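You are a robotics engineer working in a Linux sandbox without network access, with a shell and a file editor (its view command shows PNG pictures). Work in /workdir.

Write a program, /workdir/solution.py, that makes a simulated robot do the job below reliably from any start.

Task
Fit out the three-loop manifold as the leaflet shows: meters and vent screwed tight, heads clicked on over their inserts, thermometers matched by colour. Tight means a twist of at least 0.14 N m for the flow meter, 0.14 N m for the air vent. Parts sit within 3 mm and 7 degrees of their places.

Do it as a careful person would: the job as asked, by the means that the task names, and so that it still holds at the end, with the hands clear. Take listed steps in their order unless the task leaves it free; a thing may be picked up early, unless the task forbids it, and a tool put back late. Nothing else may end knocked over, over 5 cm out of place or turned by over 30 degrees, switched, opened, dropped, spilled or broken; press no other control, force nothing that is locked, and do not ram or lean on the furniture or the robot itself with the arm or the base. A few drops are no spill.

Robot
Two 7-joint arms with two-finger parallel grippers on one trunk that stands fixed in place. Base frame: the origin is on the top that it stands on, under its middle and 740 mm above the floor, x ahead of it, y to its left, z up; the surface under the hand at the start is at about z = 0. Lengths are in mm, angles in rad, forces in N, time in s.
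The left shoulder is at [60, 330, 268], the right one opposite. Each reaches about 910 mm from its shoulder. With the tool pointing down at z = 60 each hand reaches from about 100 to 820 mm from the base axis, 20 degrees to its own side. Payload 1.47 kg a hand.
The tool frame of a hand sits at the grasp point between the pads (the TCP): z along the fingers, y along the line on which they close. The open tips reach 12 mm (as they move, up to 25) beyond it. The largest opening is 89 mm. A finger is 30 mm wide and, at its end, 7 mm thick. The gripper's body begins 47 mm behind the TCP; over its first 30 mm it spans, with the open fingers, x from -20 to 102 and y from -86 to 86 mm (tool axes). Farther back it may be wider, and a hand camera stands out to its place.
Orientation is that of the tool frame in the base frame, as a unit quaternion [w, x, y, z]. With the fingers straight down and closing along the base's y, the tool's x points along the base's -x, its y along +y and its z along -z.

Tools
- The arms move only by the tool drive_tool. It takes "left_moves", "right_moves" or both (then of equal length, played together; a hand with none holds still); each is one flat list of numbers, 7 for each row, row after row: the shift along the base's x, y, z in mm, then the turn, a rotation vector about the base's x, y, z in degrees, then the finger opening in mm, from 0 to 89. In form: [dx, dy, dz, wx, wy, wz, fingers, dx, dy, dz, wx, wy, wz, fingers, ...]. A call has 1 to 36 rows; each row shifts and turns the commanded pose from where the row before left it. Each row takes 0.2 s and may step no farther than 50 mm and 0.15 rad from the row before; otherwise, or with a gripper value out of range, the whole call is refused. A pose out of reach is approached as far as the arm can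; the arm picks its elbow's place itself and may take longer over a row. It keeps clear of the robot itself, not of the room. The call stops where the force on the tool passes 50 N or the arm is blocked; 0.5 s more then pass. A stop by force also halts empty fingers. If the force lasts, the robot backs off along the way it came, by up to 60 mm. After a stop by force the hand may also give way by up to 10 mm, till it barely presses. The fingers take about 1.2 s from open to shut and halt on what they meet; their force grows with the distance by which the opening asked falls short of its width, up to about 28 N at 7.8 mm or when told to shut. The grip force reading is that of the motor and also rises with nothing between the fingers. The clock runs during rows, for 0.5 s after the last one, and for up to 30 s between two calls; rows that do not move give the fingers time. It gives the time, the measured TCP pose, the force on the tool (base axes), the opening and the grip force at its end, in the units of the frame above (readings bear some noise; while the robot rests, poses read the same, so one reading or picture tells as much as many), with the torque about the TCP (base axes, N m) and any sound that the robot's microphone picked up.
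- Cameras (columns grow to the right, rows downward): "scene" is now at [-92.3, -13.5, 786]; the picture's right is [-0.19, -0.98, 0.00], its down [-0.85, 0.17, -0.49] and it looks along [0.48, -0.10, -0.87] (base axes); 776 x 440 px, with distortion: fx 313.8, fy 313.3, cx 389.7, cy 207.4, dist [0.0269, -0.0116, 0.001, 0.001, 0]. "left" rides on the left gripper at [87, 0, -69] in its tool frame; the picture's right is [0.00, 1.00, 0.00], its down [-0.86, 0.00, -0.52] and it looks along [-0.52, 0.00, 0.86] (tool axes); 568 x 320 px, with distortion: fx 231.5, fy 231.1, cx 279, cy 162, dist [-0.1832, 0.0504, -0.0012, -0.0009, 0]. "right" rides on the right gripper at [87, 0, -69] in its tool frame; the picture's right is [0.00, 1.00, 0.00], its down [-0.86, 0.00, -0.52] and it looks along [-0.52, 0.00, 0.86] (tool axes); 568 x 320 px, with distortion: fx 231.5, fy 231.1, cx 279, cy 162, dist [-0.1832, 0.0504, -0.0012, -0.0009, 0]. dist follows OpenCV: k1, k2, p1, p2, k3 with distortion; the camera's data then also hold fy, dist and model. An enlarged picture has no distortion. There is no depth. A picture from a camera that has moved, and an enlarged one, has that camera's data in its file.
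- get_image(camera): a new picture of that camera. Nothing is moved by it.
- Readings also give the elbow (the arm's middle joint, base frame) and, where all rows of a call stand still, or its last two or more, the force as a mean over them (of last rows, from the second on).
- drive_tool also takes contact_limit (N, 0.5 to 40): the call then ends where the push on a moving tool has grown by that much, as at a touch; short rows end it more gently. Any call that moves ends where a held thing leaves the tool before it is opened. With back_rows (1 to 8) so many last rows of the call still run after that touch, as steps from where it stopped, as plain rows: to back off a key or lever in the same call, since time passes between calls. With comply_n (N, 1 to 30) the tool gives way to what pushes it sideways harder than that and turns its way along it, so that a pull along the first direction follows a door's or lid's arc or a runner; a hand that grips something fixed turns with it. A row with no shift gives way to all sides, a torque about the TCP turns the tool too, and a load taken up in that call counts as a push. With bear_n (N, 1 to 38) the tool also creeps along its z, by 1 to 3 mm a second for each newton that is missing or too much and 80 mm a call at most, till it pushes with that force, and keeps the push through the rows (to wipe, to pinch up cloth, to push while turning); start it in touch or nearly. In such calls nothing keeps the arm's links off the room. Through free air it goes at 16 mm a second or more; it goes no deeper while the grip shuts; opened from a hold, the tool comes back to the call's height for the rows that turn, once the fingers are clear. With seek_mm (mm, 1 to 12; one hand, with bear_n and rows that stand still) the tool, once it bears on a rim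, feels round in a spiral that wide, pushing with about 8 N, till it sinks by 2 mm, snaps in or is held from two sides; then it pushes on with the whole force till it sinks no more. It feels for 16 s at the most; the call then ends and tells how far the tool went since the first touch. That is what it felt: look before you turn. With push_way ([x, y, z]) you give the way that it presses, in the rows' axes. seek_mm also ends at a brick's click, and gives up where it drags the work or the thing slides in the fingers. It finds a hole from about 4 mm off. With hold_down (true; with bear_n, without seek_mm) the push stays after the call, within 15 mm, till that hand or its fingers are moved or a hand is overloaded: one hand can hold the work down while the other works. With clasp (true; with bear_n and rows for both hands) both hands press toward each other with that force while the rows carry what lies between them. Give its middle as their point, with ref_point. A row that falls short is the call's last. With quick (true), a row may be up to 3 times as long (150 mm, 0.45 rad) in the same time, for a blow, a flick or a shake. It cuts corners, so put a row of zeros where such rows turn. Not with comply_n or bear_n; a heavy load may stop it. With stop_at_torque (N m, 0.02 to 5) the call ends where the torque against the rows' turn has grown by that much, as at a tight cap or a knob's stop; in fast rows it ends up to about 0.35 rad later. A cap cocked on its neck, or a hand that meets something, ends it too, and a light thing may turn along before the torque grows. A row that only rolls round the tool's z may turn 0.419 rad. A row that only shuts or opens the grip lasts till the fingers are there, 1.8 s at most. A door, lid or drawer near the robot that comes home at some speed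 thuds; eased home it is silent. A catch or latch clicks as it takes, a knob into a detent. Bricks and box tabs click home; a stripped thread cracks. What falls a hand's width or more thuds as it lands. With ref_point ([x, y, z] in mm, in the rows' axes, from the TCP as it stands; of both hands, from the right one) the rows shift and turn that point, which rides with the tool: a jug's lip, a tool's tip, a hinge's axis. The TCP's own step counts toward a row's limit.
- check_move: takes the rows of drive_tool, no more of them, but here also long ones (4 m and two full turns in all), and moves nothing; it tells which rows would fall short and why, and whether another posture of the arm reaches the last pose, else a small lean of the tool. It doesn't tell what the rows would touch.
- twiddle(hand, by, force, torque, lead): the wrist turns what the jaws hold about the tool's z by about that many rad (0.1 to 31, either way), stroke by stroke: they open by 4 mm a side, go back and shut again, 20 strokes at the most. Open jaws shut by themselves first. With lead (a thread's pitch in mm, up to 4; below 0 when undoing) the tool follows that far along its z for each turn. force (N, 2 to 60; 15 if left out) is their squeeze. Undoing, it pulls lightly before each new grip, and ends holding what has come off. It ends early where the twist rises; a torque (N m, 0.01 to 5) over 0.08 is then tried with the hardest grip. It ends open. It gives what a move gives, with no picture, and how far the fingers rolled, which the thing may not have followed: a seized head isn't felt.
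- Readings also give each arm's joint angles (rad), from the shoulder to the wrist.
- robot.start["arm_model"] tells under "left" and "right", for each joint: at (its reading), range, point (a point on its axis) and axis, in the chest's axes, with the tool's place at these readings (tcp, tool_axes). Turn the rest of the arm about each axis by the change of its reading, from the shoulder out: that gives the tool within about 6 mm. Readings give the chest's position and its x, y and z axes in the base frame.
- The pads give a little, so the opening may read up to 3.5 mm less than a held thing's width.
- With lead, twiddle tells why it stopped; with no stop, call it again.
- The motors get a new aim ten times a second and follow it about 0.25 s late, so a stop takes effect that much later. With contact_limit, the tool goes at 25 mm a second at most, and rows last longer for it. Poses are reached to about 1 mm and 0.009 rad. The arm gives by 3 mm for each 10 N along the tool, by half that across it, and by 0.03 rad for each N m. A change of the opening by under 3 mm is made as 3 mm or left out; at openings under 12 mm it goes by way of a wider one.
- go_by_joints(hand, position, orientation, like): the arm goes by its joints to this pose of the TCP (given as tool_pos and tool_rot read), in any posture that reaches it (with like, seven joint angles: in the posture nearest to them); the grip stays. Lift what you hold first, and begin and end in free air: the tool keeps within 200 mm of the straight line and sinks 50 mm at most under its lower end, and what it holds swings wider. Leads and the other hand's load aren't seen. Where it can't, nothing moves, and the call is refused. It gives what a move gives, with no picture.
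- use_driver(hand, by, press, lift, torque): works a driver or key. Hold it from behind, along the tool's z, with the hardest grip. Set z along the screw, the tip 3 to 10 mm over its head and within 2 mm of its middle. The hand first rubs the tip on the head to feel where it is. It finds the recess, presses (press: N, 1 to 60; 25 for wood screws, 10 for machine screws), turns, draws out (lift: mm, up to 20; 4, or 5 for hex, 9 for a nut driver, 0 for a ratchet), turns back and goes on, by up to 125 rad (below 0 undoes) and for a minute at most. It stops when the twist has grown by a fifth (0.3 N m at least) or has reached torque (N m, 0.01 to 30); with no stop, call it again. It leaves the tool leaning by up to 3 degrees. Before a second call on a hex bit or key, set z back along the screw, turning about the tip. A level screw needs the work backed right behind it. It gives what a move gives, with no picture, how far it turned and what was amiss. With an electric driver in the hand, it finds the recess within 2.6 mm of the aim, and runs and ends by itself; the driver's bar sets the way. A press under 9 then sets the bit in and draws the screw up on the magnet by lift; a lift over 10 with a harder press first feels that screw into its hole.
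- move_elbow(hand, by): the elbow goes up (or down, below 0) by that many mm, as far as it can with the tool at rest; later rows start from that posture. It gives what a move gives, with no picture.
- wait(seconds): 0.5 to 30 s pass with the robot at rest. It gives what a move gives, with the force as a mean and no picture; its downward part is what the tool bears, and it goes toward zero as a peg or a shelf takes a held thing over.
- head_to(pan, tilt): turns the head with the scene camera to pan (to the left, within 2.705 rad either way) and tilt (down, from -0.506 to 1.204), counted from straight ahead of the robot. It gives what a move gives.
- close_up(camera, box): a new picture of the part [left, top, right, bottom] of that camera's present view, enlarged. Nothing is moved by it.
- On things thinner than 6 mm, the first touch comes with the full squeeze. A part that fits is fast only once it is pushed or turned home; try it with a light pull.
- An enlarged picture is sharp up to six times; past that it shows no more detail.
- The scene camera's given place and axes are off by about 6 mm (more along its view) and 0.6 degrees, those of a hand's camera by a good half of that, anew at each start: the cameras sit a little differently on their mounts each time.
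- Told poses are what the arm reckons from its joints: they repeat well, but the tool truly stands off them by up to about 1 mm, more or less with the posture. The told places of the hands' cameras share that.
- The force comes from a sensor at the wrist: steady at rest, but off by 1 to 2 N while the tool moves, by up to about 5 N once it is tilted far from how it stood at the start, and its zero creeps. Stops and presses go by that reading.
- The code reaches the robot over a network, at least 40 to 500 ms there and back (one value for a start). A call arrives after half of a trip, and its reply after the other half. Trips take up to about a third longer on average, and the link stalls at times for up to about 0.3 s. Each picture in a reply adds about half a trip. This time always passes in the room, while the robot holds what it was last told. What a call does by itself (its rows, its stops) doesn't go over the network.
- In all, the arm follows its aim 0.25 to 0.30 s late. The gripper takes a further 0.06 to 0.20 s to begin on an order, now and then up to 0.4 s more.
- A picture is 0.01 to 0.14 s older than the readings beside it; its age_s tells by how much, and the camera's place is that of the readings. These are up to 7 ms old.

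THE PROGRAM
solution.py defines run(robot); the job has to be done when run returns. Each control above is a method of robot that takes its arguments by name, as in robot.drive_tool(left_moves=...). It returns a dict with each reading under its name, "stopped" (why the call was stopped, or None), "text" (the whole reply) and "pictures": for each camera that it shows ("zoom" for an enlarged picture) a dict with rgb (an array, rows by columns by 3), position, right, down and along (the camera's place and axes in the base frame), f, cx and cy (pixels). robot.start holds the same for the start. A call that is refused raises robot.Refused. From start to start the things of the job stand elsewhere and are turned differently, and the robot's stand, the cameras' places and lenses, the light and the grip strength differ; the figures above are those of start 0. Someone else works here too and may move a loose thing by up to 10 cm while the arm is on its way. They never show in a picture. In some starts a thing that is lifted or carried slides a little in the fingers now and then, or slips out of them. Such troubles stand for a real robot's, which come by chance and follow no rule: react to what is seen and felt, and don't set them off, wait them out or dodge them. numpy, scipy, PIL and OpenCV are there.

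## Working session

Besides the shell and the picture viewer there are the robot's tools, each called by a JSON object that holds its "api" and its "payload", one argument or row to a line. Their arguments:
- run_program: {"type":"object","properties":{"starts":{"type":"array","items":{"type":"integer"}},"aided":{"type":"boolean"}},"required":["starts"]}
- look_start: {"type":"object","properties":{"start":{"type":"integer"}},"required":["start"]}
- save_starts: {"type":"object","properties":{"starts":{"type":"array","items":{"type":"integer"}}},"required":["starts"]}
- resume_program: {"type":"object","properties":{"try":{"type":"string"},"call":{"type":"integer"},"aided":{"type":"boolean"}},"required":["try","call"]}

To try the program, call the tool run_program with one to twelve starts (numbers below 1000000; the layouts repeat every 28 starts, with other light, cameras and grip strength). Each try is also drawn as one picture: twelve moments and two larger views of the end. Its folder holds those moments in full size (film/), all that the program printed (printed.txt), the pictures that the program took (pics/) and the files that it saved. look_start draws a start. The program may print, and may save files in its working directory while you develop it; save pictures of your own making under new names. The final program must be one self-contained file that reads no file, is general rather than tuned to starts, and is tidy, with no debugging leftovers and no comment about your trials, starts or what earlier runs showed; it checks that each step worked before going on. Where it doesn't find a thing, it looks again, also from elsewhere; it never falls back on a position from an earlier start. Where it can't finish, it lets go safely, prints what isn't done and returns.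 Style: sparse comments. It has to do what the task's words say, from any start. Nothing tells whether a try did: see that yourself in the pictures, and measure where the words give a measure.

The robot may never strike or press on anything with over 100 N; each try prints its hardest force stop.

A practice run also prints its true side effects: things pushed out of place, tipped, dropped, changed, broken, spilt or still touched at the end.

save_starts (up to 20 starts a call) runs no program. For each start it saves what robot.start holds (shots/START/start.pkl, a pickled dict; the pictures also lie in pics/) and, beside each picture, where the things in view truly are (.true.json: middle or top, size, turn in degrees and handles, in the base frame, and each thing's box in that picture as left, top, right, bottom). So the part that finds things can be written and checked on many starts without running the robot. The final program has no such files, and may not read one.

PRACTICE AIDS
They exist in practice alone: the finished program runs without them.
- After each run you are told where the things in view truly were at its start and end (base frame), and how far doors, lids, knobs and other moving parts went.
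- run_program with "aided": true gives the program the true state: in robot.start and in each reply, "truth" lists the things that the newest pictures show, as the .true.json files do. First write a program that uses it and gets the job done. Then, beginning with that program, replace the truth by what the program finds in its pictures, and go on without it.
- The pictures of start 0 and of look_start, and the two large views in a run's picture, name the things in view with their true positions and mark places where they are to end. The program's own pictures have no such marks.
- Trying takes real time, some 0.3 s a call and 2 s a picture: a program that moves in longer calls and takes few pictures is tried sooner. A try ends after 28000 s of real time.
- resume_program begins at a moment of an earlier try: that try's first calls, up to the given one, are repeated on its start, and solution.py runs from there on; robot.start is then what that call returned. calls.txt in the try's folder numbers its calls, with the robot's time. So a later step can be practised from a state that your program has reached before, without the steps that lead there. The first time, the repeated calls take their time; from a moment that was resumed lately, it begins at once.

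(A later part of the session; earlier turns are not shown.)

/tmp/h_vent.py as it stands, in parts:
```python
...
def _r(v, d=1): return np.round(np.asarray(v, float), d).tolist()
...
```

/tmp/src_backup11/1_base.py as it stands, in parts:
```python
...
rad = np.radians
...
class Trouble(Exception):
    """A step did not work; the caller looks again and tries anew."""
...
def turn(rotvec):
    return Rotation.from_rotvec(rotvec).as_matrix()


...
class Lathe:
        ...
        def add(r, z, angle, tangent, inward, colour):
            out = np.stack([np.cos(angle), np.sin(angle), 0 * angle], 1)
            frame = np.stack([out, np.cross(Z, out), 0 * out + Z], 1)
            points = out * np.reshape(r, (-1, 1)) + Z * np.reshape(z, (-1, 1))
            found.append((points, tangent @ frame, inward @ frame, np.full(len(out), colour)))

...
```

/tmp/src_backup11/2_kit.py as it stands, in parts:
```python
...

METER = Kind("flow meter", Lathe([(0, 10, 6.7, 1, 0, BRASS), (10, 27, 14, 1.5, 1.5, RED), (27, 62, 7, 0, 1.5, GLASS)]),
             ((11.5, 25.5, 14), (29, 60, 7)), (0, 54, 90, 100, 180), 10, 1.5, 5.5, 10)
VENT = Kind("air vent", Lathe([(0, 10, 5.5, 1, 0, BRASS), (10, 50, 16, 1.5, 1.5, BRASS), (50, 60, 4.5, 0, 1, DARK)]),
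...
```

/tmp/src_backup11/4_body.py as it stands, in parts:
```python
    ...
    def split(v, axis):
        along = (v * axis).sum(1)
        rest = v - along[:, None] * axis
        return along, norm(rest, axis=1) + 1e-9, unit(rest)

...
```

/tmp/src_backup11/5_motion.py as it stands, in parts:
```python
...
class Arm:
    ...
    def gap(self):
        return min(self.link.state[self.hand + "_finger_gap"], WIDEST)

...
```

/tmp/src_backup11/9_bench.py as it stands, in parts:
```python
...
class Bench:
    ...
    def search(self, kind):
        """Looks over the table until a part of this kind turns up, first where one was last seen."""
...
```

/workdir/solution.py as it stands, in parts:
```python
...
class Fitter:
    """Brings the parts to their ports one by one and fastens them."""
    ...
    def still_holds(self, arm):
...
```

View /tmp/m.png

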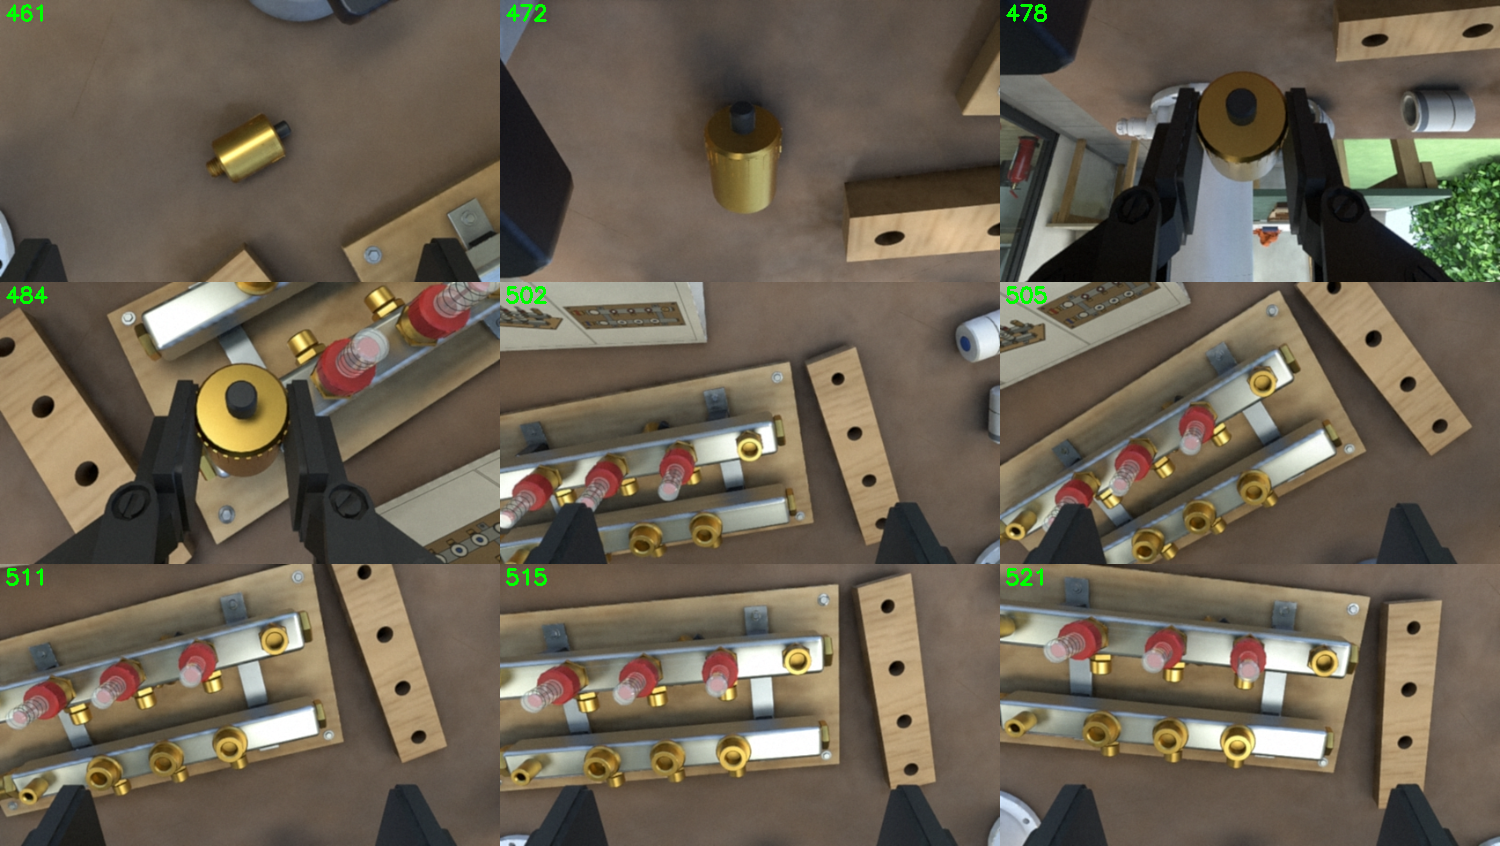

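```bash
cd /workdir; sed -n 66,84p runs/040_start177/log.txt | cut -c1-330; echo; sed -n 272,294p runs/040_start205/log.txt | cut -c1-330; echo; grep -lE "feel it is not in its port" runs/03[0-9]*/log.txt runs/04*/log.txt
```

```text
 195.9 #120     TRAVEL  r [359.0, -123.0, 185.0] dev 0.09 dt 6.7
 198.3 #122     drive r [0.2, -0.6, -38.4, 0.2, -0.1, -0.0] {'contact_limit': 5} -> [359.9, -123.8, 147.5] gap 27.5 F [0.3, -0.4, -0.4] 
 198.3 #123 HOLD flow meter sup [0.43, 0.36, 0.48, 0.44, 0.31, 0.22, 0.23, 0.21, 0.17, 0.21, 0.18, 0.17, 0.16, 0.17, 0.19, 0.16] dfoot [0.0, 0.0, 0.0] dang 0.0 before err [0.2, -0.0, 0.1] Ttilt 7 after err [0.2, -0.0, 0.1] Ttilt 7 tilt 0.4 hold_123_6
 198.3 #123 ENTER [335.6, -129.8, 94.5]
 199.9 #124     drive r [-0.6, 0.2, -4.7, -0.3, 0.3, -0.0]  -> [359.0, -123.8, 142.6] gap 27.5 F [0.3, -0.5, -0.5] 
 203.7 #125     drive r [0.0, 0.0, -31.5, 0.0, 0.0, 0.0] {'contact_limit': 3} -> [358.5, -123.7, 118.8] gap 27.5 F [-0.4, -0.3, -0.3] ['stopped in row 15 (right hand): the force on the tool changed by as much as was asked; the commanded pose now ']
 204.9 #126     drive r [0.0, 0.0, -9.0, 0.0, 0.0, 0.0] {'contact_limit': 7, 'comply_n': 1.5} -> [358.7, -123.6, 118.8] gap 27.5 F [-0.4, -0.2, 0.4] ['stopped in row 3 (right hand): the force on the tool changed by as much as was asked; the commanded pose now l']
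 204.9 #126 LET_GO foot [334.8, -129.9, 92.7]
 206.0 #127     drive r [0.0, 0.0, 0.0, 0.0, 0.0, 0.0]  -> [358.7, -123.6, 118.7] gap 36.5 F [0.2, -0.4, -0.1] 
 209.4 #128     drive r [-0.0, 0.1, 66.5, 0.0, 0.0, 0.0] {'contact_limit': 15} -> [358.6, -123.8, 185.5] gap 36.5 F [0.3, -0.3, -0.1] 
 209.4 #128 FASTEN flow meter
 210.9 #129     drive r [0.0, 0.0, 0.0, 0.0, 0.0, 0.0]  -> [358.6, -123.8, 185.4] gap 0.0 F [0.2, -0.3, -0.2] 
 210.9 #129 HOVER right [336.0, -130.0, 122.0] tilt 0
 214.4 #131     TRAVEL  r [336.0, -130.0, 192.0] dev 0.01 dt 3.5
 214.4 #132 FEEL tilt 0
 215.5 #133     drive r [-0.1, 0.7, -1.2, -0.1, -0.1, 0.0] {'contact_limit': 4} -> [335.7, -129.3, 190.8] gap 0.0 F [0.2, -0.4, 0.0] 
 219.8 #134     drive r [-0.1, -0.5, -26.1, 0.0, 0.0, 0.0] {'contact_limit': 2.5} -> [335.7, -129.5, 164.7] gap 0.0 F [0.2, -0.2, -0.1] 
 219.8 #134 !! feel it is not in its port
 219.8 #134 !! fasten it is not in its port

 894.2 #338     drive l [-1.2, -1.0, -39.4, -0.1, 0.2, 0.0] {'contact_limit': 5} -> [350.0, -314.3, 164.9] gap 31.2 F [-0.3, 1.8, 0.4] 
 894.2 #339 HOLD air vent sup [0.33, 0.34, 0.34, 0.49, 0.34, 0.34, 0.35] dfoot [-8.8, -4.8, -0.9] dang 11.7 before err [0.3, 0.3, 0.3] Ttilt 0 after err [-3.1, -1.5, -1.3] Ttilt 0 tilt 11.9 hold_339_25
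 894.2 #339 HOVER left [351.0, -314.0, 139.0] tilt 50
 899.2 #342     TRAVEL  l [351.0, -315.0, 212.0] dev 0.03 dt 5.0
 901.8 #344     drive l [0.0, 0.3, -41.1, 0.1, 0.3, -0.0] {'contact_limit': 5} -> [351.3, -314.0, 169.9] gap 31.2 F [0.1, 1.1, 0.2] 
 901.8 #345 HOLD air vent sup [0.54, 0.45, 0.45, 0.51, 0.45, 0.4, 0.43] dfoot [0.0, 0.0, 0.0] dang 0.0 before err [-2.7, -1.3, -2.1] Ttilt 12 after err [-2.7, -1.3, -2.1] Ttilt 12 tilt 0.3 hold_345_26
 901.8 #345 ENTER [336.2, -322.7, 94.5]
 903.3 #346     drive l [-0.2, -0.4, -3.3, 0.1, -0.3, 0.0]  -> [351.3, -314.3, 167.4] gap 31.2 F [-0.3, 1.0, 0.2] 
 907.4 #347     drive l [0.0, 0.0, -31.5, 0.0, 0.0, 0.0] {'contact_limit': 3} -> [351.2, -314.4, 141.8] gap 31.2 F [-0.6, 1.2, 1.5] ['stopped in row 17 (left hand): the force on the tool changed by as much as was asked; the commanded pose now l']
 909.0 #348     drive l [0.0, 0.0, -9.0, 0.0, 0.0, 0.0] {'contact_limit': 7, 'comply_n': 1.5} -> [351.2, -314.3, 141.8] gap 31.2 F [-1.0, 0.8, 1.7] ['stopped in row 5 (left hand): the force on the tool changed by as much as was asked; the commanded pose now li']
 909.0 #348 LET_GO foot [336.5, -322.7, 91.6]
 910.1 #349     drive l [0.0, 0.0, 0.0, 0.0, 0.0, 0.0]  -> [351.2, -314.3, 141.7] gap 40.8 F [-0.5, 1.0, 1.1] 
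 913.8 #350     drive l [-0.1, 0.2, 70.0, 0.0, 0.0, 0.0] {'contact_limit': 15} -> [350.8, -314.3, 212.0] gap 40.8 F [-0.1, 0.8, 1.4] 
 913.8 #350 FASTEN air vent
 915.9 #351     drive r [0.0, 0.0, 0.0, 0.0, 0.0, 0.0]  -> [40.2, -729.4, 357.6] gap 0.0 F [-0.7, -0.7, 0.5] 
 915.9 #351 HOVER right [336.0, -323.0, 134.0] tilt 0
 931.0 #357     TRAVEL  l [40.0, 730.0, 357.0] dev 0.04 dt 15.1
 936.7 #360     TRAVEL  r [337.0, -323.0, 203.0] dev 0.01 dt 5.7
 936.7 #361 FEEL tilt 0
 938.2 #362     drive r [-0.4, 0.1, -14.3, 0.2, 0.0, 0.0] {'contact_limit': 4} -> [335.6, -322.9, 189.4] gap 0.0 F [-0.6, -0.7, 0.3] 
 942.5 #363     drive r [0.6, 0.2, -26.7, 0.0, 0.0, 0.0] {'contact_limit': 2.5} -> [335.7, -323.1, 162.5] gap 0.0 F [-0.6, -1.0, 0.6] 
 942.5 #363 !! feel it is not in its port
 942.5 #363 !! fasten it is not in its port

runs/032_start18/log.txt
runs/040_start177/log.txt
runs/040_start205/log.txt
```

```bash
cd /workdir; cat > dev/entries.py <<'E'
import glob,re,sys,numpy as np,collections
rows=[]
for f in sorted(sum([glob.glob(f'/workdir/runs/{a}*/log.txt') for a in sys.argv[1:]],[])):
    L=open(f).read().split('\n')
    for i,l in enumerate(L):
        if ' ENTER ' not in l: continue
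        mouth=eval(re.search(r'\[.*\]',l)[0])
        h=next((x for x in L[i-1:i-4:-1] if ' HOLD ' in x),'')
        if not h: continue
        kind=re.search(r'HOLD (.*?) sup',h)[1]; tt=re.findall(r'Ttilt (\d+)',h); sup=eval(re.search(r'sup (\[.*?\])',h)[1])
        j=next((k for k in range(i+1,min(i+30,len(L))) if re.search(r'LET_GO| ENTER | HOLD |!!',L[k])),None)
        if j is None: continue
        seek=any('seek_mm' in x for x in L[i:j]); gap=re.findall(r' gap ([\d.]+)',' '.join(L[i:j]))
        if 'LET_GO' not in L[j]: rows.append((kind,None,seek,'retry',tt[-1:],f.split('/')[3],i,gap[-1],max(sup))); continue
        foot=eval(re.search(r'\[.*\]',L[j])[0])
        nx=next((x for x in L[j:] if re.search(r'= feel|!!',x)),'')
        out='LOST' if 'not in its port' in nx else nx.split()[-1] if '= feel' in nx else nx[-30:]
        rows.append((kind,round(mouth[2]-foot[2],1),seek,out,tt[-1:],f.split('/')[3],i,gap[-1],max(sup)))
for kind in sorted({r[0] for r in rows}):
    R=[r for r in rows if r[0]==kind]; d=np.array([r[1] for r in R if r[1] is not None])
    print(kind,len(R),'depth pct',np.percentile(d,[0,2,5,10,25,50,75,95,100]).round(1))
    lim=np.median(d)-1.6
    for r in sorted(R,key=lambda r:r[1] if r[1] is not None else -99):
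        if r[1] is None or r[1]<lim or r[3]=='LOST' or r[2] or (r[4] and int(r[4][0])>4): print('    ',r[1:])
E
python3 dev/entries.py 02[5-9] 03 04 | cut -c1-150 | head -150
```

```text
actuator head 204 depth pct [-3.2  0.7  1.9  4.3  5.4  6.4  7.2  8.7 10.5]
     (None, True, 'retry', ['1'], '025_start3', 622, '39.4', 0.26)
     (-3.2, False, '8.9', ['1'], '037_start52', 646, '40.0', 0.55)
     (0.4, False, '8.4', ['3'], '037_start65', 861, '39.3', 0.36)
     (0.5, False, '10.8', ['0'], '037_start53', 790, '39.6', 0.5)
     (0.7, False, '10.8', ['2'], '035_start37', 604, '40.1', 0.78)
     (0.7, False, '8.9', ['5'], '035_start45', 496, '39.7', 0.52)
     (1.3, False, '9.2', ['1'], '037_start36', 854, '39.6', 0.49)
     (1.4, False, '9.9', ['1'], '037_start65', 809, '39.3', 0.41)
     (1.6, False, '7.8', ['0'], '035_start43', 677, '39.6', 0.68)
     (1.7, False, '8.5', ['1'], '035_start36', 980, '39.6', 0.49)
     (1.8, False, '8.5', ['0'], '025_start23', 505, '39.3', 0.46)
     (1.9, False, '8.9', ['3'], '034_start32', 506, '40.0', 0.65)
     (2.0, False, '9.0', ['1'], '037_start58', 530, '40.0', 0.46)
     (2.2, True, '9.9', ['8'], '032_start9', 732, '39.1', 0.72)
     (2.4, False, '8.9', ['1'], '032_start18', 598, '39.9', 0.71)
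     (2.6, False, '8.2', ['0'], '034_start44', 574, '38.2', 0.25)
     (3.0, False, '8.4', ['1'], '034_start28', 538, '39.3', 0.67)
     (3.0, False, '8.9', ['0'], '034_start44', 452, '39.6', 0.43)
     (3.3, False, '8.7', ['0'], '032_start8', 749, '40.0', 0.76)
     (3.6, False, '8.1', ['1'], '031_start19', 536, '39.5', 0.67)
     (3.8, False, '8.8', ['1'], '032_start27', 631, '39.1', 0.35)
     (4.3, False, '7.8', ['1'], '034_start38', 532, '40.0', 0.36)
     (4.5, False, '8.5', ['0'], '025_start23', 551, '39.9', 0.8)
     (4.7, False, '7.7', ['1'], '025_start3', 511, '39.8', 0.44)
     (4.7, False, '8.0', ['1'], '034_start39', 542, '39.5', 0.4)
     (4.7, True, '7.7', ['4'], '037_start36', 808, '39.6', 0.79)
     (4.7, False, '8.2', ['1'], '040_start205', 688, '39.6', 0.52)
     (6.4, True, '6.4', ['2'], '025_start7', 468, '39.7', 0.35)
     (6.8, True, '6.3', ['1'], '032_start10', 640, '39.9', 0.73)
     (7.4, True, '9.3', ['8'], '034_start39', 496, '39.5', 0.48)
     (7.8, True, '5.7', ['1'], '031_start14', 641, '39.9', 0.67)
     (8.8, True, '5.8', ['10'], '040_start121', 567, '40.0', 0.74)
     (10.5, True, '7.2', ['1'], '032_start19', 480, '40.1', 0.71)
air vent 84 depth pct [1.7 2.3 2.4 3.  4.7 5.3 6.1 6.5 6.8]
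     (1.7, False, '4.5', ['1'], '035_start48', 229, '32.0', 0.68)
     (2.3, False, '4.2', ['0'], '025_start6', 302, '31.6', 0.6)
     (2.3, False, '3.6', ['0'], '034_start47', 349, '31.7', 0.36)
     (2.3, False, '4.6', ['2'], '041_start317', 321, '31.4', 0.41)
     (2.3, False, '4.1', ['2'], '041_start345', 325, '31.2', 0.62)
     (2.7, False, '4.2', ['3'], '031_start18', 244, '31.2', 0.4)
     (2.9, False, '3.8', ['1'], '032_start5', 271, '32.0', 0.46)
     (2.9, False, 'LOST', ['12'], '040_start205', 277, '31.2', 0.54)
     (3.0, False, 'LOST', ['3'], '032_start18', 241, '31.2', 0.42)
     (3.0, True, '4.4', ['0'], '035_start36', 760, '31.7', 0.45)
     (3.2, False, '3.9', ['2'], '031_start17', 303, '31.2', 0.48)
     (3.2, False, '4.3', ['2'], '032_start10', 371, '31.1', 0.48)
     (3.5, False, '4.6', ['2'], '035_start46', 239, '31.6', 0.46)
     (3.5, False, '4.2', ['0'], '041_start289', 367, '31.6', 0.75)
     (4.1, True, '4.1', ['2'], '031_start24', 297, '31.2', 0.54)
     (4.1, True, '4.0', ['3'], '034_start28', 270, '31.2', 0.55)
     (4.7, True, '4.4', ['1'], '034_start30', 271, '31.2', 0.43)
     (4.8, True, '4.4', ['3'], '037_start64', 297, '31.2', 0.56)
     (4.9, True, '4.4', ['0'], '032_start9', 327, '31.5', 0.51)
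     (4.9, True, '4.7', ['1'], '035_start40', 274, '31.5', 0.47)
     (5.1, True, '4.3', ['2'], '025_start23', 289, '31.7', 0.58)
     (5.1, False, '5.0', ['5'], '037_start65', 419, '31.5', 0.61)
     (5.1, True, '4.4', ['3'], '041_start373', 270, '31.7', 0.52)
     (6.5, True, '4.5', ['4'], '034_start29', 241, '31.6', 0.42)
blue thermometer 66 depth pct [ 9.7  9.9 10.3 11.  11.6 19.8 20.3 20.5 20.6]
     (9.7, False, '-0.0', ['1'], '035_start45', 673, '39.3', 0.44)
     (9.8, False, '-0.4', ['0'], '035_start54', 702, '39.2', 0.33)
     (10.2, False, '-0.1', ['0'], '032_start9', 826, '39.5', 0.29)
     (10.3, False, '-0.1', ['1'], '031_start12', 731, '39.2', 0.72)
     (10.3, False, '-0.0', ['0'], '037_start53', 881, '39.1', 0.83)
     (10.8, False, '-0.3', ['1'], '031_start11', 612, '40.1', 0.51)
     (11.0, False, '-0.3', ['1'], '032_start25', 709, '40.0', 0.7)
     (11.0, False, '-0.4', ['0'], '032_start5', 668, '39.7', 0.77)
     (11.1, False, '-0.3', ['1'], '040_start205', 774, '39.6', 0.38)
     (11.3, False, '-0.1', ['0'], '031_start14', 756, '39.6', 0.82)
     (11.3, False, '-1.3', ['0'], '034_start44', 661, '39.6', 0.85)
     (11.3, False, '-0.4', ['0'], '035_start48', 730, '39.6', 0.76)
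     (11.3, False, '-0.4', ['1'], '037_start51', 634, '39.6', 0.82)
     (11.4, False, '-0.0', ['0'], '032_start6', 691, '40.0', 0.76)
     (11.4, False, '-0.9', ['1'], '035_start34', 661, '40.0', 0.6)
     (11.4, False, '-0.0', ['1'], '037_start64', 780, '39.6', 0.85)
     (11.5, False, '-0.3', ['1'], '035_start40', 686, '39.6', 0.64)
     (11.8, False, '0.3', ['0'], '037_start65', 946, '39.6', 0.41)
     (11.9, False, '-0.1', ['1'], '034_start35', 639, '39.2', 0.3)
     (12.0, False, '-0.3', ['0'], '032_start27', 715, '40.1', 0.6)
     (12.3, False, '-0.3', ['1'], '035_start41', 666, '39.4', 0.73)
     (12.4, False, '-0.6', ['0'], '032_start15', 719, '39.9', 0.7)
     (15.1, False, '-0.1', ['1'], '034_start31', 687, '39.6', 0.57)
     (15.6, False, '-0.1', ['0'], '040_start233', 788, '39.6', 0.43)
     (19.4, True, '0.2', ['2'], '037_start49', 710, '40.0', 0.46)
     (19.5, True, '-0.3', ['0'], '032_start8', 880, '40.0', 0.85)
     (19.8, True, '0.3', ['1'], '034_start47', 797, '39.5', 0.33)
     (19.8, True, '-0.3', ['0'], '035_start42', 816, '39.7', 0.82)
     (19.9, True, '-0.5', ['3'], '025_start3', 811, '39.4', 0.79)
     (19.9, True, '-0.0', ['1'], '025_start7', 658, '39.0', 0.35)
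     (19.9, True, '-0.2', ['0'], '035_start36', 1162, '39.9', 0.83)
     (19.9, True, '-0.2', ['0'], '037_start42', 684, '40.0', 0.84)
     (20.0, True, '-0.3', ['1'], '034_start39', 674, '39.5', 0.36)
     (20.0, True, '0.1', ['1'], '035_start43', 824, '39.6', 0.32)
     (20.0, True, '-0.1', ['0'], '037_start36', 939, '39.9', 0.83)
     (20.1, True, '0.2', ['1'], '031_start24', 750, '38.8', 0.31)
     (20.5, True, '-0.1', ['1'], '040_start261', 985, '39.7', 0.39)
flow meter 254 depth pct [1.6 2.3 2.6 3.1 4.9 5.6 6.  6.6 7.8]
     (1.6, False, '4.3', ['1'], '032_start15', 172, '27.9', 0.47)
     (1.6, False, '4.3', ['1'], '035_start48', 179, '28.0', 0.53)
     (1.8, False, 'LOST', ['7'], '040_start177', 68, '27.5', 0.48)
     (1.9, False, '4.4', ['2'], '035_start43', 217, '27.1', 0.42)
     (2.0, False, '4.7', ['0'], '031_start14', 206, '27.9', 0.55)
     (2.3, False, '4.4', ['1'], '032_start18', 193, '27.6', 0.43)
     (2.3, False, '3.9', ['0'], '034_start47', 86, '27.6', 0.52)
     (2.3, False, '4.1', ['0'], '041_start289', 247, '28.1', 0.56)
     (2.4, False, '4.3', ['0'], '025_start7', 194, '27.5', 0.53)
     (2.4, False, '4.1', ['1'], '031_start13', 87, '27.5', 0.45)
     (2.4, False, '4.4', ['1'], '034_start35', 192, '27.5', 0.51)
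     (2.6, False, '4.0', ['0'], '037_start42', 194, '27.5', 0.56)
     (2.6, False, '4.1', ['1'], '037_start52', 122, '27.5', 0.65)
     (2.6, False, '4.5', ['0'], '037_start72', 118, '14.8', 0.77)
     (2.6, False, '4.5', ['1'], '041_start485', 192, '27.9', 0.53)
     (2.7, False, '4.3', ['1'], '025_start6', 226, '27.6', 0.43)
     (2.8, False, '4.5', ['0'], '035_start43', 117, '27.6', 0.58)
     (2.8, True, '4.5', ['1'], '035_start45', 119, '27.5', 0.52)
     (2.9, False, '4.6', ['1'], '025_start4', 66, '27.6', 0.47)
     (2.9, False, '4.3', ['1'], '032_start8', 66, '27.6', 0.4)
     (2.9, False, '4.2', ['0'], '035_start36', 507, '27.7', 0.37)
     (3.0, False, '4.0', ['0'], '031_start16', 67, '27.6', 0.41)
     (3.0, False, '4.7', ['0'], '034_start30', 142, '27.6', 0.4)
     (3.1, False, '4.5', ['0'], '040_start149', 192, '27.6', 0.6)
     (3.1, False, '4.6', ['1'], '041_start317', 63, '27.7', 0.42)
     (3.1, False, '4.6', ['1'], '041_start317', 138, '27.7', 0.52)
     (3.2, False, '4.3', ['1'], '034_start44', 63, '27.7', 0.53)
     (3.4, False, '4.3', ['1'], '025_start6', 176, '27.6', 0.44)
     (3.5, False, '4.3', ['1'], '031_start17', 69, '28.0', 0.61)
     (3.5, False, '3.7', ['1'], '035_start45', 67, '27.5', 0.53)
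     (3.5, False, '3.9', ['0'], '037_start51', 61, '27.7', 0.5)
     (3.5, False, '4.3', ['0'], '041_start373', 63, '27.5', 0.52)
     (3.6, False, '4.4', ['2'], '025_start21', 124, '27.5', 0.47)
     (3.7, False, '4.4', ['1'], '035_start36', 683, '27.7', 0.35)
     (3.8, False, '4.1', ['1'], '031_start11', 166, '27.9', 0.63)
     (3.8, False, '4.4', ['2'], '034_start29', 116, '27.7', 0.5)
     (3.8, False, '4.4', ['1'], '034_start55', 114, '27.5', 0.39)
     (3.8, False, '4.4', ['0'], '037_start36', 402, '27.7', 0.36)
     (3.8, False, '5.3', ['0'], '037_start49', 228, '27.5', 0.46)
     (3.8, True, '4.4', ['1'], '041_start541', 169, '27.5', 0.6)
     (4.1, True, '4.3', ['6'], '025_start23', 186, '27.7', 0.34)
     (4.5, True, '3.7', ['0'], '034_start47', 242, '27.6', 0.48)
     (4.6, True, '3.8', ['0'], '034_start47', 164, '27.3', 0.46)
     (5.0, True, '4.1', ['2'], '035_start41', 70, '27.3', 0.51)
     (5.5, True, '4.2', ['6'], '025_start21', 70, '27.5', 0.45)
     (5.9, False, '4.6', ['5'], '041_start345', 72, '27.2', 0.31)
red thermometer 66 depth pct [10.5 10.8 11.  11.4 14.  20.1 20.4 20.6 21.6]
     (10.5, False, '-0.2', ['1'], '034_start31', 648, '39.2', 0.38)
     (10.7, False, '-0.5', ['1'], '032_start5', 629, '40.0', 0.83)
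     (10.9, False, '-0.2', ['5'], '034_start38', 781, '39.1', 0.43)
     (11.0, False, '-0.5', ['0'], '034_start28', 630, '39.3', 0.81)
     (11.1, False, '-0.0', ['1'], '032_start25', 671, '39.5', 0.84)
```

```bash
cd /workdir; python3 - <<'E'
s=open('src/2_kit.py').read() if 'METER = Kind' in open('src/2_kit.py').read() else None
f='src/2_kit.py' if s else 'src/1_base.py'
s=open(f).read()
assert s.count("10, 1.5, 5.5, 10)")==2
open(f,'w').write(s.replace("10, 1.5, 5.5, 10)","10, 3.4, 5.5, 10)")); print(f)
E
cat /tmp/h_vent.py > /tmp/h_tilt.py; cat >> /tmp/h_tilt.py <<'E'
_mh = Fitter.measure_hold; _si = Fitter.set_in; _rng = np.random.default_rng(int(_tm.time() * 1000) % 99991); _done = set()
def _si1(self, arm, port, stand):
    _S['skew'] = None
    if id(port) not in _done:
        _done.add(id(port)); _S['skew'] = rad(_rng.choice([-1, 1]) * _rng.uniform(6, 12))
    try: _si(self, arm, port, stand)
    finally: _S['skew'] = None; _S['frozen'] = False
def _mh1(self, arm):
    if _S.get('frozen'):
        if not self.still_holds(arm): raise Trouble('it slipped out of the fingers')
        L('HOLD', arm.hold.kind.name, 'sup [0.0]', f"Ttilt {abs(np.degrees(_S['skew'])):.0f}"); return 0.0
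    out = _mh(self, arm)
    if _S.get('skew') is not None and arm.hold.is_firm:
        h = arm.hold; T = turn(h.R[:, 1] * _S['skew']); c = h.p + 12 * h.R[:, 2]
        arm.hold = replace(h, p=c + T @ (h.p - c), R=T @ h.R); _S['frozen'] = True; L('SKEW', _r(np.degrees(_S['skew']))); return 9.0
    return out
Fitter.set_in = _si1; Fitter.measure_hold = _mh1
E
python3 dev/build.py 9 /tmp/h_tilt.py && python3 -c "import ast;ast.parse(open('solution.py').read());print('ok')"
```

```text
src/2_kit.py
ok
```

{"api": "run_program", "payload": {
  "starts": [588,589,590,591,593,594,595,599],
  "aided": true
}}

```text
start 588: the program ran to its end; ended at 1317 s after 581 calls; force stops 0; side effects: none; picture: runs/045_start588/film.png
truly, at the start (base frame, mm): valve insert middle [181.0, 126.0, 15.0], turned 15.0 degrees; valve insert middle [241.0, 62.0, 15.0], turned -58.0 degrees; valve insert middle [320.0, 108.0, 15.0], turned 39.0 degrees; blue thermometer middle [122.0, 124.0, 18.0], turned -131.0 degrees; red thermometer middle [370.0, 260.0, 22.0], turned -77.0 degrees; actuator head middle [407.0, -716.0, 20.0], turned -52.0 degrees; flow meter middle [131.0, -534.0, 14.0], turned 174.0 degrees; actuator head middle [244.0, -581.0, 20.0], turned -147.0 degrees; flow meter middle [250.0, -444.0, 14.0], turned 73.0 degrees; actuator head middle [371.0, -602.0, 20.0], turned 159.0 degrees; flow meter middle [325.0, -493.0, 45.0], turned -88.0 degrees; air vent middle [401.0, -533.0, 16.0], turned -87.0 degrees; manifold leaflet middle [593.0, -79.0, 133.0], turned -91.0 degrees; meter holder middle [297.0, -494.0, 12.0], turned -88.0 degrees
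truly, at the end (base frame, mm): valve insert middle [181.0, 126.0, 15.0], turned 15.0 degrees; valve insert middle [241.0, 62.0, 15.0], turned -58.0 degrees; valve insert middle [320.0, 108.0, 15.0], turned 39.0 degrees; blue thermometer middle [122.0, 124.0, 18.0], turned -131.0 degrees; red thermometer middle [370.0, 260.0, 22.0], turned -77.0 degrees; actuator head middle [407.0, -716.0, 20.0], turned -52.0 degrees; flow meter middle [336.0, -130.0, 115.0], turned 150.0 degrees; actuator head middle [244.0, -581.0, 20.0], turned -147.0 degrees; flow meter middle [336.0, -260.0, 115.0], turned -80.0 degrees; actuator head middle [371.0, -602.0, 20.0], turned 159.0 degrees; flow meter middle [336.0, -195.0, 115.0], turned 0.0 degrees; air vent middle [336.0, -323.0, 114.0], turned -22.0 degrees
flow meter: it is not in its port
flow meter: it is not in its port
Stopped: enough
Not done: valve insert, valve insert, valve insert, actuator head, actuator head, actuator head, red thermometer, blue thermometer
sim 1317 real 886 cpu 46

start 589: the program ran to its end; ended at 1157 s after 577 calls; force stops 0; side effects: none; picture: runs/045_start589/film.png
truly, at the start (base frame, mm): valve insert middle [162.0, 496.0, 15.0], turned -41.0 degrees; valve insert middle [322.0, 417.0, 15.0], turned -115.0 degrees; valve insert middle [348.0, 350.0, 15.0], turned -177.0 degrees; blue thermometer middle [295.0, 559.0, 21.0], turned -48.0 degrees; red thermometer middle [362.0, 519.0, 22.0], turned -94.0 degrees; actuator head middle [386.0, -298.0, 27.0], turned -114.0 degrees; flow meter middle [212.0, -92.0, 17.0], turned -66.0 degrees; actuator head middle [290.0, -270.0, 27.0], turned -95.0 degrees; flow meter middle [278.0, -154.0, 14.0], turned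 -100.0 degrees; actuator head middle [182.0, -282.0, 20.0], turned 31.0 degrees; flow meter middle [339.0, -111.0, 14.0], turned -64.0 degrees; air vent middle [427.0, -100.0, 16.0], turned -154.0 degrees; valve holder middle [330.0, 491.0, 12.0], turned -94.0 degrees; staple carton middle [570.0, 600.0, 35.0], turned -78.0 degrees; manifold leaflet middle [596.0, 179.0, 133.0], turned -75.0 degrees; meter holder middle [310.0, -195.0, 12.0], turned -90.0 degrees
truly, at the end (base frame, mm): valve insert middle [322.0, 417.0, 15.0], turned -115.0 degrees; valve insert middle [348.0, 350.0, 15.0], turned -177.0 degrees; blue thermometer middle [295.0, 559.0, 21.0], turned -48.0 degrees; red thermometer middle [362.0, 519.0, 22.0], turned -94.0 degrees; actuator head middle [386.0, -298.0, 27.0], turned -114.0 degrees; flow meter middle [336.0, 170.0, 115.0], turned -13.0 degrees; actuator head middle [290.0, -270.0, 27.0], turned -95.0 degrees; flow meter middle [336.0, 105.0, 115.0], turned 28.0 degrees; actuator head middle [182.0, -282.0, 20.0], turned 31.0 degrees; flow meter middle [311.0, 193.0, 26.0], turned -3.0 degrees; air vent middle [427.0, -100.0, 16.0], turned -154.0 degrees
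flow meter: it is not in its port
flow meter: the right hand did not get up: stopped in row 5 (right hand): the held thing left the tool
flow meter: it cannot be gripped
flow meter: no flow meter is to be found
flow meter: it cannot be gripped
flow meter: it cannot be gripped
flow meter: it cannot be gripped
Stopped: the flow meter could not be fitted
Not done: flow meter, air vent, valve insert, valve insert, valve insert, actuator head, actuator head, actuator head, red thermometer, blue thermometer
sim 1156 real 774 cpu 89

start 590: the program ran to its end; ended at 3252 s after 2081 calls; force stops 0; side effects: none; picture: runs/045_start590/film.png
truly, at the start (base frame, mm): valve insert middle [359.0, 382.0, 15.0], turned 48.0 degrees; valve insert middle [433.0, 382.0, 15.0], turned -176.0 degrees; blue thermometer middle [262.0, 572.0, 20.0], turned -37.0 degrees; red thermometer middle [431.0, 538.0, 18.0], turned 1.0 degrees; actuator head middle [401.0, -252.0, 27.0], turned -116.0 degrees; flow meter middle [60.0, -228.0, 14.0], turned -154.0 degrees; actuator head middle [326.0, -326.0, 27.0], turned -63.0 degrees; flow meter middle [119.0, -113.0, 14.0], turned -118.0 degrees; actuator head middle [185.0, -306.0, 20.0], turned -141.0 degrees; flow meter middle [170.0, -138.0, 14.0], turned 121.0 degrees; air vent middle [399.0, -95.0, 16.0], turned -111.0 degrees; valve holder middle [211.0, 498.0, 12.0], turned -124.0 degrees; manifold leaflet middle [587.0, 254.0, 133.0], turned -96.0 degrees; staple carton middle [570.0, 600.0, 35.0], turned -78.0 degrees
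truly, at the end (base frame, mm): valve insert middle [359.0, 382.0, 15.0], turned 48.0 degrees; valve insert middle [433.0, 382.0, 15.0], turned -176.0 degrees; blue thermometer middle [262.0, 572.0, 20.0], turned -37.0 degrees; red thermometer middle [431.0, 538.0, 18.0], turned 1.0 degrees; actuator head middle [401.0, -252.0, 27.0], turned -116.0 degrees; flow meter middle [336.0, 170.0, 115.0], turned -9.0 degrees; actuator head middle [326.0, -326.0, 27.0], turned -63.0 degrees; flow meter middle [336.0, 28.0, 102.0], turned 165.0 degrees; actuator head middle [185.0, -306.0, 20.0], turned -141.0 degrees; flow meter middle [336.0, 105.0, 115.0], turned 25.0 degrees; air vent middle [399.0, -95.0, 16.0], turned -111.0 degrees
flow meter: it is not in its port
flow meter: it is not in its port
flow meter: no flow meter is to be found
flow meter: no flow meter is to be found
flow meter: no flow meter is to be found
flow meter: no flow meter is to be found
flow meter: no flow meter is to be found
Stopped: the flow meter could not be fitted
Not done: flow meter, air vent, valve insert, valve insert, valve insert, actuator head, actuator head, actuator head, red thermometer, blue thermometer
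OFF [('flow meter', [-0.1, -11.9, -13.5], 113)]
sim 3252 real 1870 cpu 147

start 591: the program ran to its end; ended at 2330 s after 1000 calls; force stops 0; side effects: none; picture: runs/045_start591/film.png
truly, at the start (base frame, mm): valve insert middle [67.0, 96.0, 12.0], turned -33.0 degrees; valve insert middle [178.0, 77.0, 27.0], turned -95.0 degrees; valve insert middle [305.0, 42.0, 15.0], turned -59.0 degrees; blue thermometer middle [311.0, 230.0, 18.0], turned 151.0 degrees; red thermometer middle [305.0, 161.0, 20.0], turned 86.0 degrees; actuator head middle [363.0, -688.0, 20.0], turned 85.0 degrees; flow meter middle [132.0, -529.0, 13.0], turned 126.0 degrees; actuator head middle [188.0, -632.0, 20.0], turned 175.0 degrees; flow meter middle [226.0, -501.0, 14.0], turned 82.0 degrees; actuator head middle [289.0, -661.0, 20.0], turned 70.0 degrees; flow meter middle [323.0, -589.0, 14.0], turned 85.0 degrees; air vent middle [337.0, -489.0, 16.0], turned -173.0 degrees; manifold leaflet middle [500.0, -147.0, 133.0], turned -86.0 degrees; valve holder middle [181.0, 113.0, 12.0], turned -95.0 degrees
truly, at the end (base frame, mm): valve insert middle [67.0, 96.0, 12.0], turned -33.0 degrees; valve insert middle [178.0, 77.0, 27.0], turned -95.0 degrees; valve insert middle [305.0, 42.0, 15.0], turned -59.0 degrees; blue thermometer middle [311.0, 230.0, 18.0], turned 151.0 degrees; red thermometer middle [305.0, 161.0, 20.0], turned 86.0 degrees; actuator head middle [363.0, -688.0, 20.0], turned 85.0 degrees; flow meter middle [286.0, -245.0, 115.0], turned -25.0 degrees; actuator head middle [188.0, -632.0, 20.0], turned 175.0 degrees; flow meter middle [286.0, -180.0, 115.0], turned 144.0 degrees; actuator head middle [289.0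, -661.0, 20.0], turned 70.0 degrees; flow meter middle [247.0, -216.0, 41.0], turned -25.0 degrees; air vent middle [337.0, -489.0, 16.0], turned -173.0 degrees
flow meter: it is not in its port
flow meter: it cannot be gripped
Stopped: the flow meter could not be fitted
Not done: flow meter, air vent, valve insert, valve insert, valve insert, actuator head, actuator head, actuator head, red thermometer, blue thermometer
sim 2330 real 1631 cpu 272

start 593: the program ran to its end; ended at 974 s after 396 calls; force stops 0; side effects: none; picture: runs/045_start593/film.png
truly, at the start (base frame, mm): valve insert middle [173.0, 73.0, 15.0], turned 113.0 degrees; valve insert middle [265.0, 62.0, 15.0], turned -110.0 degrees; valve insert middle [324.0, 31.0, 15.0], turned 74.0 degrees; blue thermometer middle [102.0, 31.0, 18.0], turned -9.0 degrees; red thermometer middle [238.0, 231.0, 18.0], turned -20.0 degrees; actuator head middle [297.0, -755.0, 20.0], turned 68.0 degrees; flow meter middle [71.0, -507.0, 14.0], turned 173.0 degrees; actuator head middle [212.0, -730.0, 20.0], turned 142.0 degrees; flow meter middle [197.0, -441.0, 14.0], turned -96.0 degrees; actuator head middle [111.0, -652.0, 20.0], turned -3.0 degrees; flow meter middle [270.0, -628.0, 14.0], turned -86.0 degrees; air vent middle [316.0, -689.0, 16.0], turned 38.0 degrees; manifold leaflet middle [498.0, -109.0, 133.0], turned -81.0 degrees; valve holder middle [240.0, 150.0, 12.0], turned -90.0 degrees
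truly, at the end (base frame, mm): valve insert middle [173.0, 73.0, 15.0], turned 113.0 degrees; valve insert middle [265.0, 62.0, 15.0], turned -110.0 degrees; valve insert middle [324.0, 31.0, 15.0], turned 74.0 degrees; blue thermometer middle [102.0, 31.0, 18.0], turned -9.0 degrees; red thermometer middle [238.0, 231.0, 18.0], turned -20.0 degrees; actuator head middle [297.0, -755.0, 20.0], turned 68.0 degrees; flow meter middle [286.0, -180.0, 115.0], turned 7.0 degrees; actuator head middle [212.0, -730.0, 20.0], turned 142.0 degrees; flow meter middle [286.0, -310.0, 115.0], turned 13.0 degrees; actuator head middle [111.0, -652.0, 20.0], turned -3.0 degrees; flow meter middle [286.0, -245.0, 115.0], turned -96.0 degrees; air vent middle [286.0, -373.0, 114.0], turned -68.0 degrees
flow meter: it does not go into the port
air vent: it cannot be brought to its place as it is held
Stopped: enough
Not done: valve insert, valve insert, valve insert, actuator head, actuator head, actuator head, red thermometer, blue thermometer
sim 974 real 675 cpu 33

start 594: the program ran to its end; ended at 1415 s after 934 calls; force stops 0; side effects: none; picture: runs/045_start594/film.png
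truly, at the start (base frame, mm): valve insert middle [122.0, 150.0, 15.0], turned -89.0 degrees; valve insert middle [208.0, 8.0, 15.0], turned 83.0 degrees; valve insert middle [345.0, 109.0, 15.0], turned -84.0 degrees; blue thermometer middle [190.0, 180.0, 22.0], turned -90.0 degrees; red thermometer middle [270.0, 180.0, 22.0], turned -90.0 degrees; actuator head middle [367.0, -657.0, 20.0], turned 88.0 degrees; flow meter middle [116.0, -476.0, 14.0], turned 0.0 degrees; actuator head middle [274.0, -668.0, 27.0], turned -72.0 degrees; flow meter middle [241.0, -489.0, 14.0], turned -98.0 degrees; actuator head middle [65.0, -640.0, 20.0], turned -149.0 degrees; flow meter middle [285.0, -483.0, 14.0], turned -178.0 degrees; air vent middle [358.0, -502.0, 16.0], turned 95.0 degrees; manifold leaflet middle [530.0, -205.0, 133.0], turned -109.0 degrees; valve holder middle [240.0, 150.0, 12.0], turned -90.0 degrees; meter holder middle [260.0, -545.0, 12.0], turned -90.0 degrees
truly, at the end (base frame, mm): valve insert middle [122.0, 150.0, 15.0], turned -89.0 degrees; valve insert middle [208.0, 8.0, 15.0], turned 83.0 degrees; valve insert middle [345.0, 109.0, 15.0], turned -84.0 degrees; blue thermometer middle [190.0, 180.0, 22.0], turned -90.0 degrees; red thermometer middle [270.0, 180.0, 22.0], turned -90.0 degrees; actuator head middle [367.0, -657.0, 20.0], turned 88.0 degrees; flow meter middle [293.0, -193.0, 25.0], turned 160.0 degrees; actuator head middle [274.0, -668.0, 27.0], turned -72.0 degrees; flow meter middle [286.0, -180.0, 115.0], turned -16.0 degrees; actuator head middle [65.0, -640.0, 20.0], turned -149.0 degrees; flow meter middle [286.0, -245.0, 115.0], turned 60.0 degrees; air vent middle [358.0, -502.0, 16.0], turned 95.0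 degrees
flow meter: it is not in its port
flow meter: no flow meter is to be found
flow meter: no flow meter is to be found
flow meter: no flow meter is to be found
flow meter: it cannot be gripped
flow meter: it cannot be gripped
Stopped: the flow meter could not be fitted
Not done: flow meter, air vent, valve insert, valve insert, valve insert, actuator head, actuator head, actuator head, red thermometer, blue thermometer
sim 1415 real 974 cpu 100

start 595: the program ran to its end; ended at 1240 s after 456 calls; force stops 0; side effects: none; picture: runs/045_start595/film.png
truly, at the start (base frame, mm): valve insert middle [126.0, 98.0, 12.0], turned -119.0 degrees; valve insert middle [226.0, 46.0, 15.0], turned -104.0 degrees; valve insert middle [282.0, 24.0, 15.0], turned 86.0 degrees; blue thermometer middle [62.0, 180.0, 18.0], turned 85.0 degrees; red thermometer middle [271.0, 251.0, 18.0], turned 58.0 degrees; actuator head middle [340.0, -635.0, 27.0], turned -90.0 degrees; flow meter middle [88.0, -590.0, 14.0], turned 121.0 degrees; actuator head middle [202.0, -627.0, 20.0], turned -150.0 degrees; flow meter middle [228.0, -545.0, 45.0], turned -90.0 degrees; actuator head middle [-2.0, -581.0, 20.0], turned -6.0 degrees; flow meter middle [272.0, -483.0, 14.0], turned 61.0 degrees; air vent middle [334.0, -593.0, 16.0], turned -170.0 degrees; manifold leaflet middle [536.0, -211.0, 133.0], turned -104.0 degrees; valve holder middle [240.0, 150.0, 12.0], turned -90.0 degrees; meter holder middle [260.0, -545.0, 12.0], turned -90.0 degrees; staple carton middle [520.0, 250.0, 35.0], turned -78.0 degrees
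truly, at the end (base frame, mm): valve insert middle [126.0, 98.0, 12.0], turned -119.0 degrees; valve insert middle [226.0, 46.0, 15.0], turned -104.0 degrees; valve insert middle [282.0, 24.0, 15.0], turned 86.0 degrees; blue thermometer middle [62.0, 180.0, 18.0], turned 85.0 degrees; red thermometer middle [271.0, 251.0, 18.0], turned 58.0 degrees; actuator head middle [340.0, -635.0, 27.0], turned -90.0 degrees; flow meter middle [286.0, -310.0, 115.0], turned -79.0 degrees; actuator head middle [202.0, -627.0, 20.0], turned -150.0 degrees; flow meter middle [286.0, -245.0, 115.0], turned -3.0 degrees; actuator head middle [-2.0, -581.0, 20.0], turned -6.0 degrees; flow meter middle [286.0, -180.0, 115.0], turned 14.0 degrees; air vent middle [286.0, -373.0, 114.0], turned -167.0 degrees
flow meter: the right hand did not get up: stopped in row 9 (right hand): the held thing left the tool
air vent: it is not in its port
air vent: the fingers met something on their way down
Stopped: enough
Not done: valve insert, valve insert, valve insert, actuator head, actuator head, actuator head, red thermometer, blue thermometer
sim 1239 real 830 cpu 45

start 599: the program ran to its end; ended at 742 s after 322 calls; force stops 0; side effects: none; picture: runs/045_start599/film.png
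truly, at the start (base frame, mm): valve insert middle [268.0, 385.0, 15.0], turned 70.0 degrees; valve insert middle [259.0, 452.0, 27.0], turned -89.0 degrees; valve insert middle [407.0, 432.0, 15.0], turned 51.0 degrees; blue thermometer middle [142.0, 485.0, 20.0], turned -87.0 degrees; red thermometer middle [292.0, 589.0, 18.0], turned -16.0 degrees; actuator head middle [378.0, -399.0, 20.0], turned 176.0 degrees; flow meter middle [160.0, -110.0, 14.0], turned 49.0 degrees; actuator head middle [262.0, -354.0, 20.0], turned 2.0 degrees; flow meter middle [314.0, -181.0, 14.0], turned -30.0 degrees; actuator head middle [188.0, -237.0, 20.0], turned 90.0 degrees; flow meter middle [332.0, -120.0, 45.0], turned -89.0 degrees; air vent middle [396.0, -282.0, 16.0], turned -158.0 degrees; manifold leaflet middle [638.0, 157.0, 133.0], turned -95.0 degrees; meter holder middle [304.0, -120.0, 12.0], turned -89.0 degrees
truly, at the end (base frame, mm): valve insert middle [268.0, 385.0, 15.0], turned 70.0 degrees; valve insert middle [259.0, 452.0, 27.0], turned -89.0 degrees; valve insert middle [407.0, 432.0, 15.0], turned 51.0 degrees; blue thermometer middle [142.0, 485.0, 20.0], turned -87.0 degrees; red thermometer middle [292.0, 589.0, 18.0], turned -16.0 degrees; actuator head middle [378.0, -399.0, 20.0], turned 176.0 degrees; flow meter middle [336.0, 170.0, 115.0], turned -25.0 degrees; actuator head middle [262.0, -354.0, 20.0], turned 2.0 degrees; flow meter middle [296.0, 136.0, 43.0], turned -176.0 degrees; actuator head middle [188.0, -237.0, 20.0], turned 90.0 degrees; flow meter middle [336.0, 105.0, 115.0], turned -26.0 degrees; air vent middle [396.0, -282.0, 16.0], turned -158.0 degrees
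flow meter: it is not in its port
flow meter: it cannot be gripped
flow meter: it cannot be gripped
flow meter: it cannot be gripped
flow meter: it cannot be gripped
flow meter: it cannot be gripped
Stopped: the flow meter could not be fitted
Not done: flow meter, air vent, valve insert, valve insert, valve insert, actuator head, actuator head, actuator head, red thermometer, blue thermometer
sim 742 real 503 cpu 49
```

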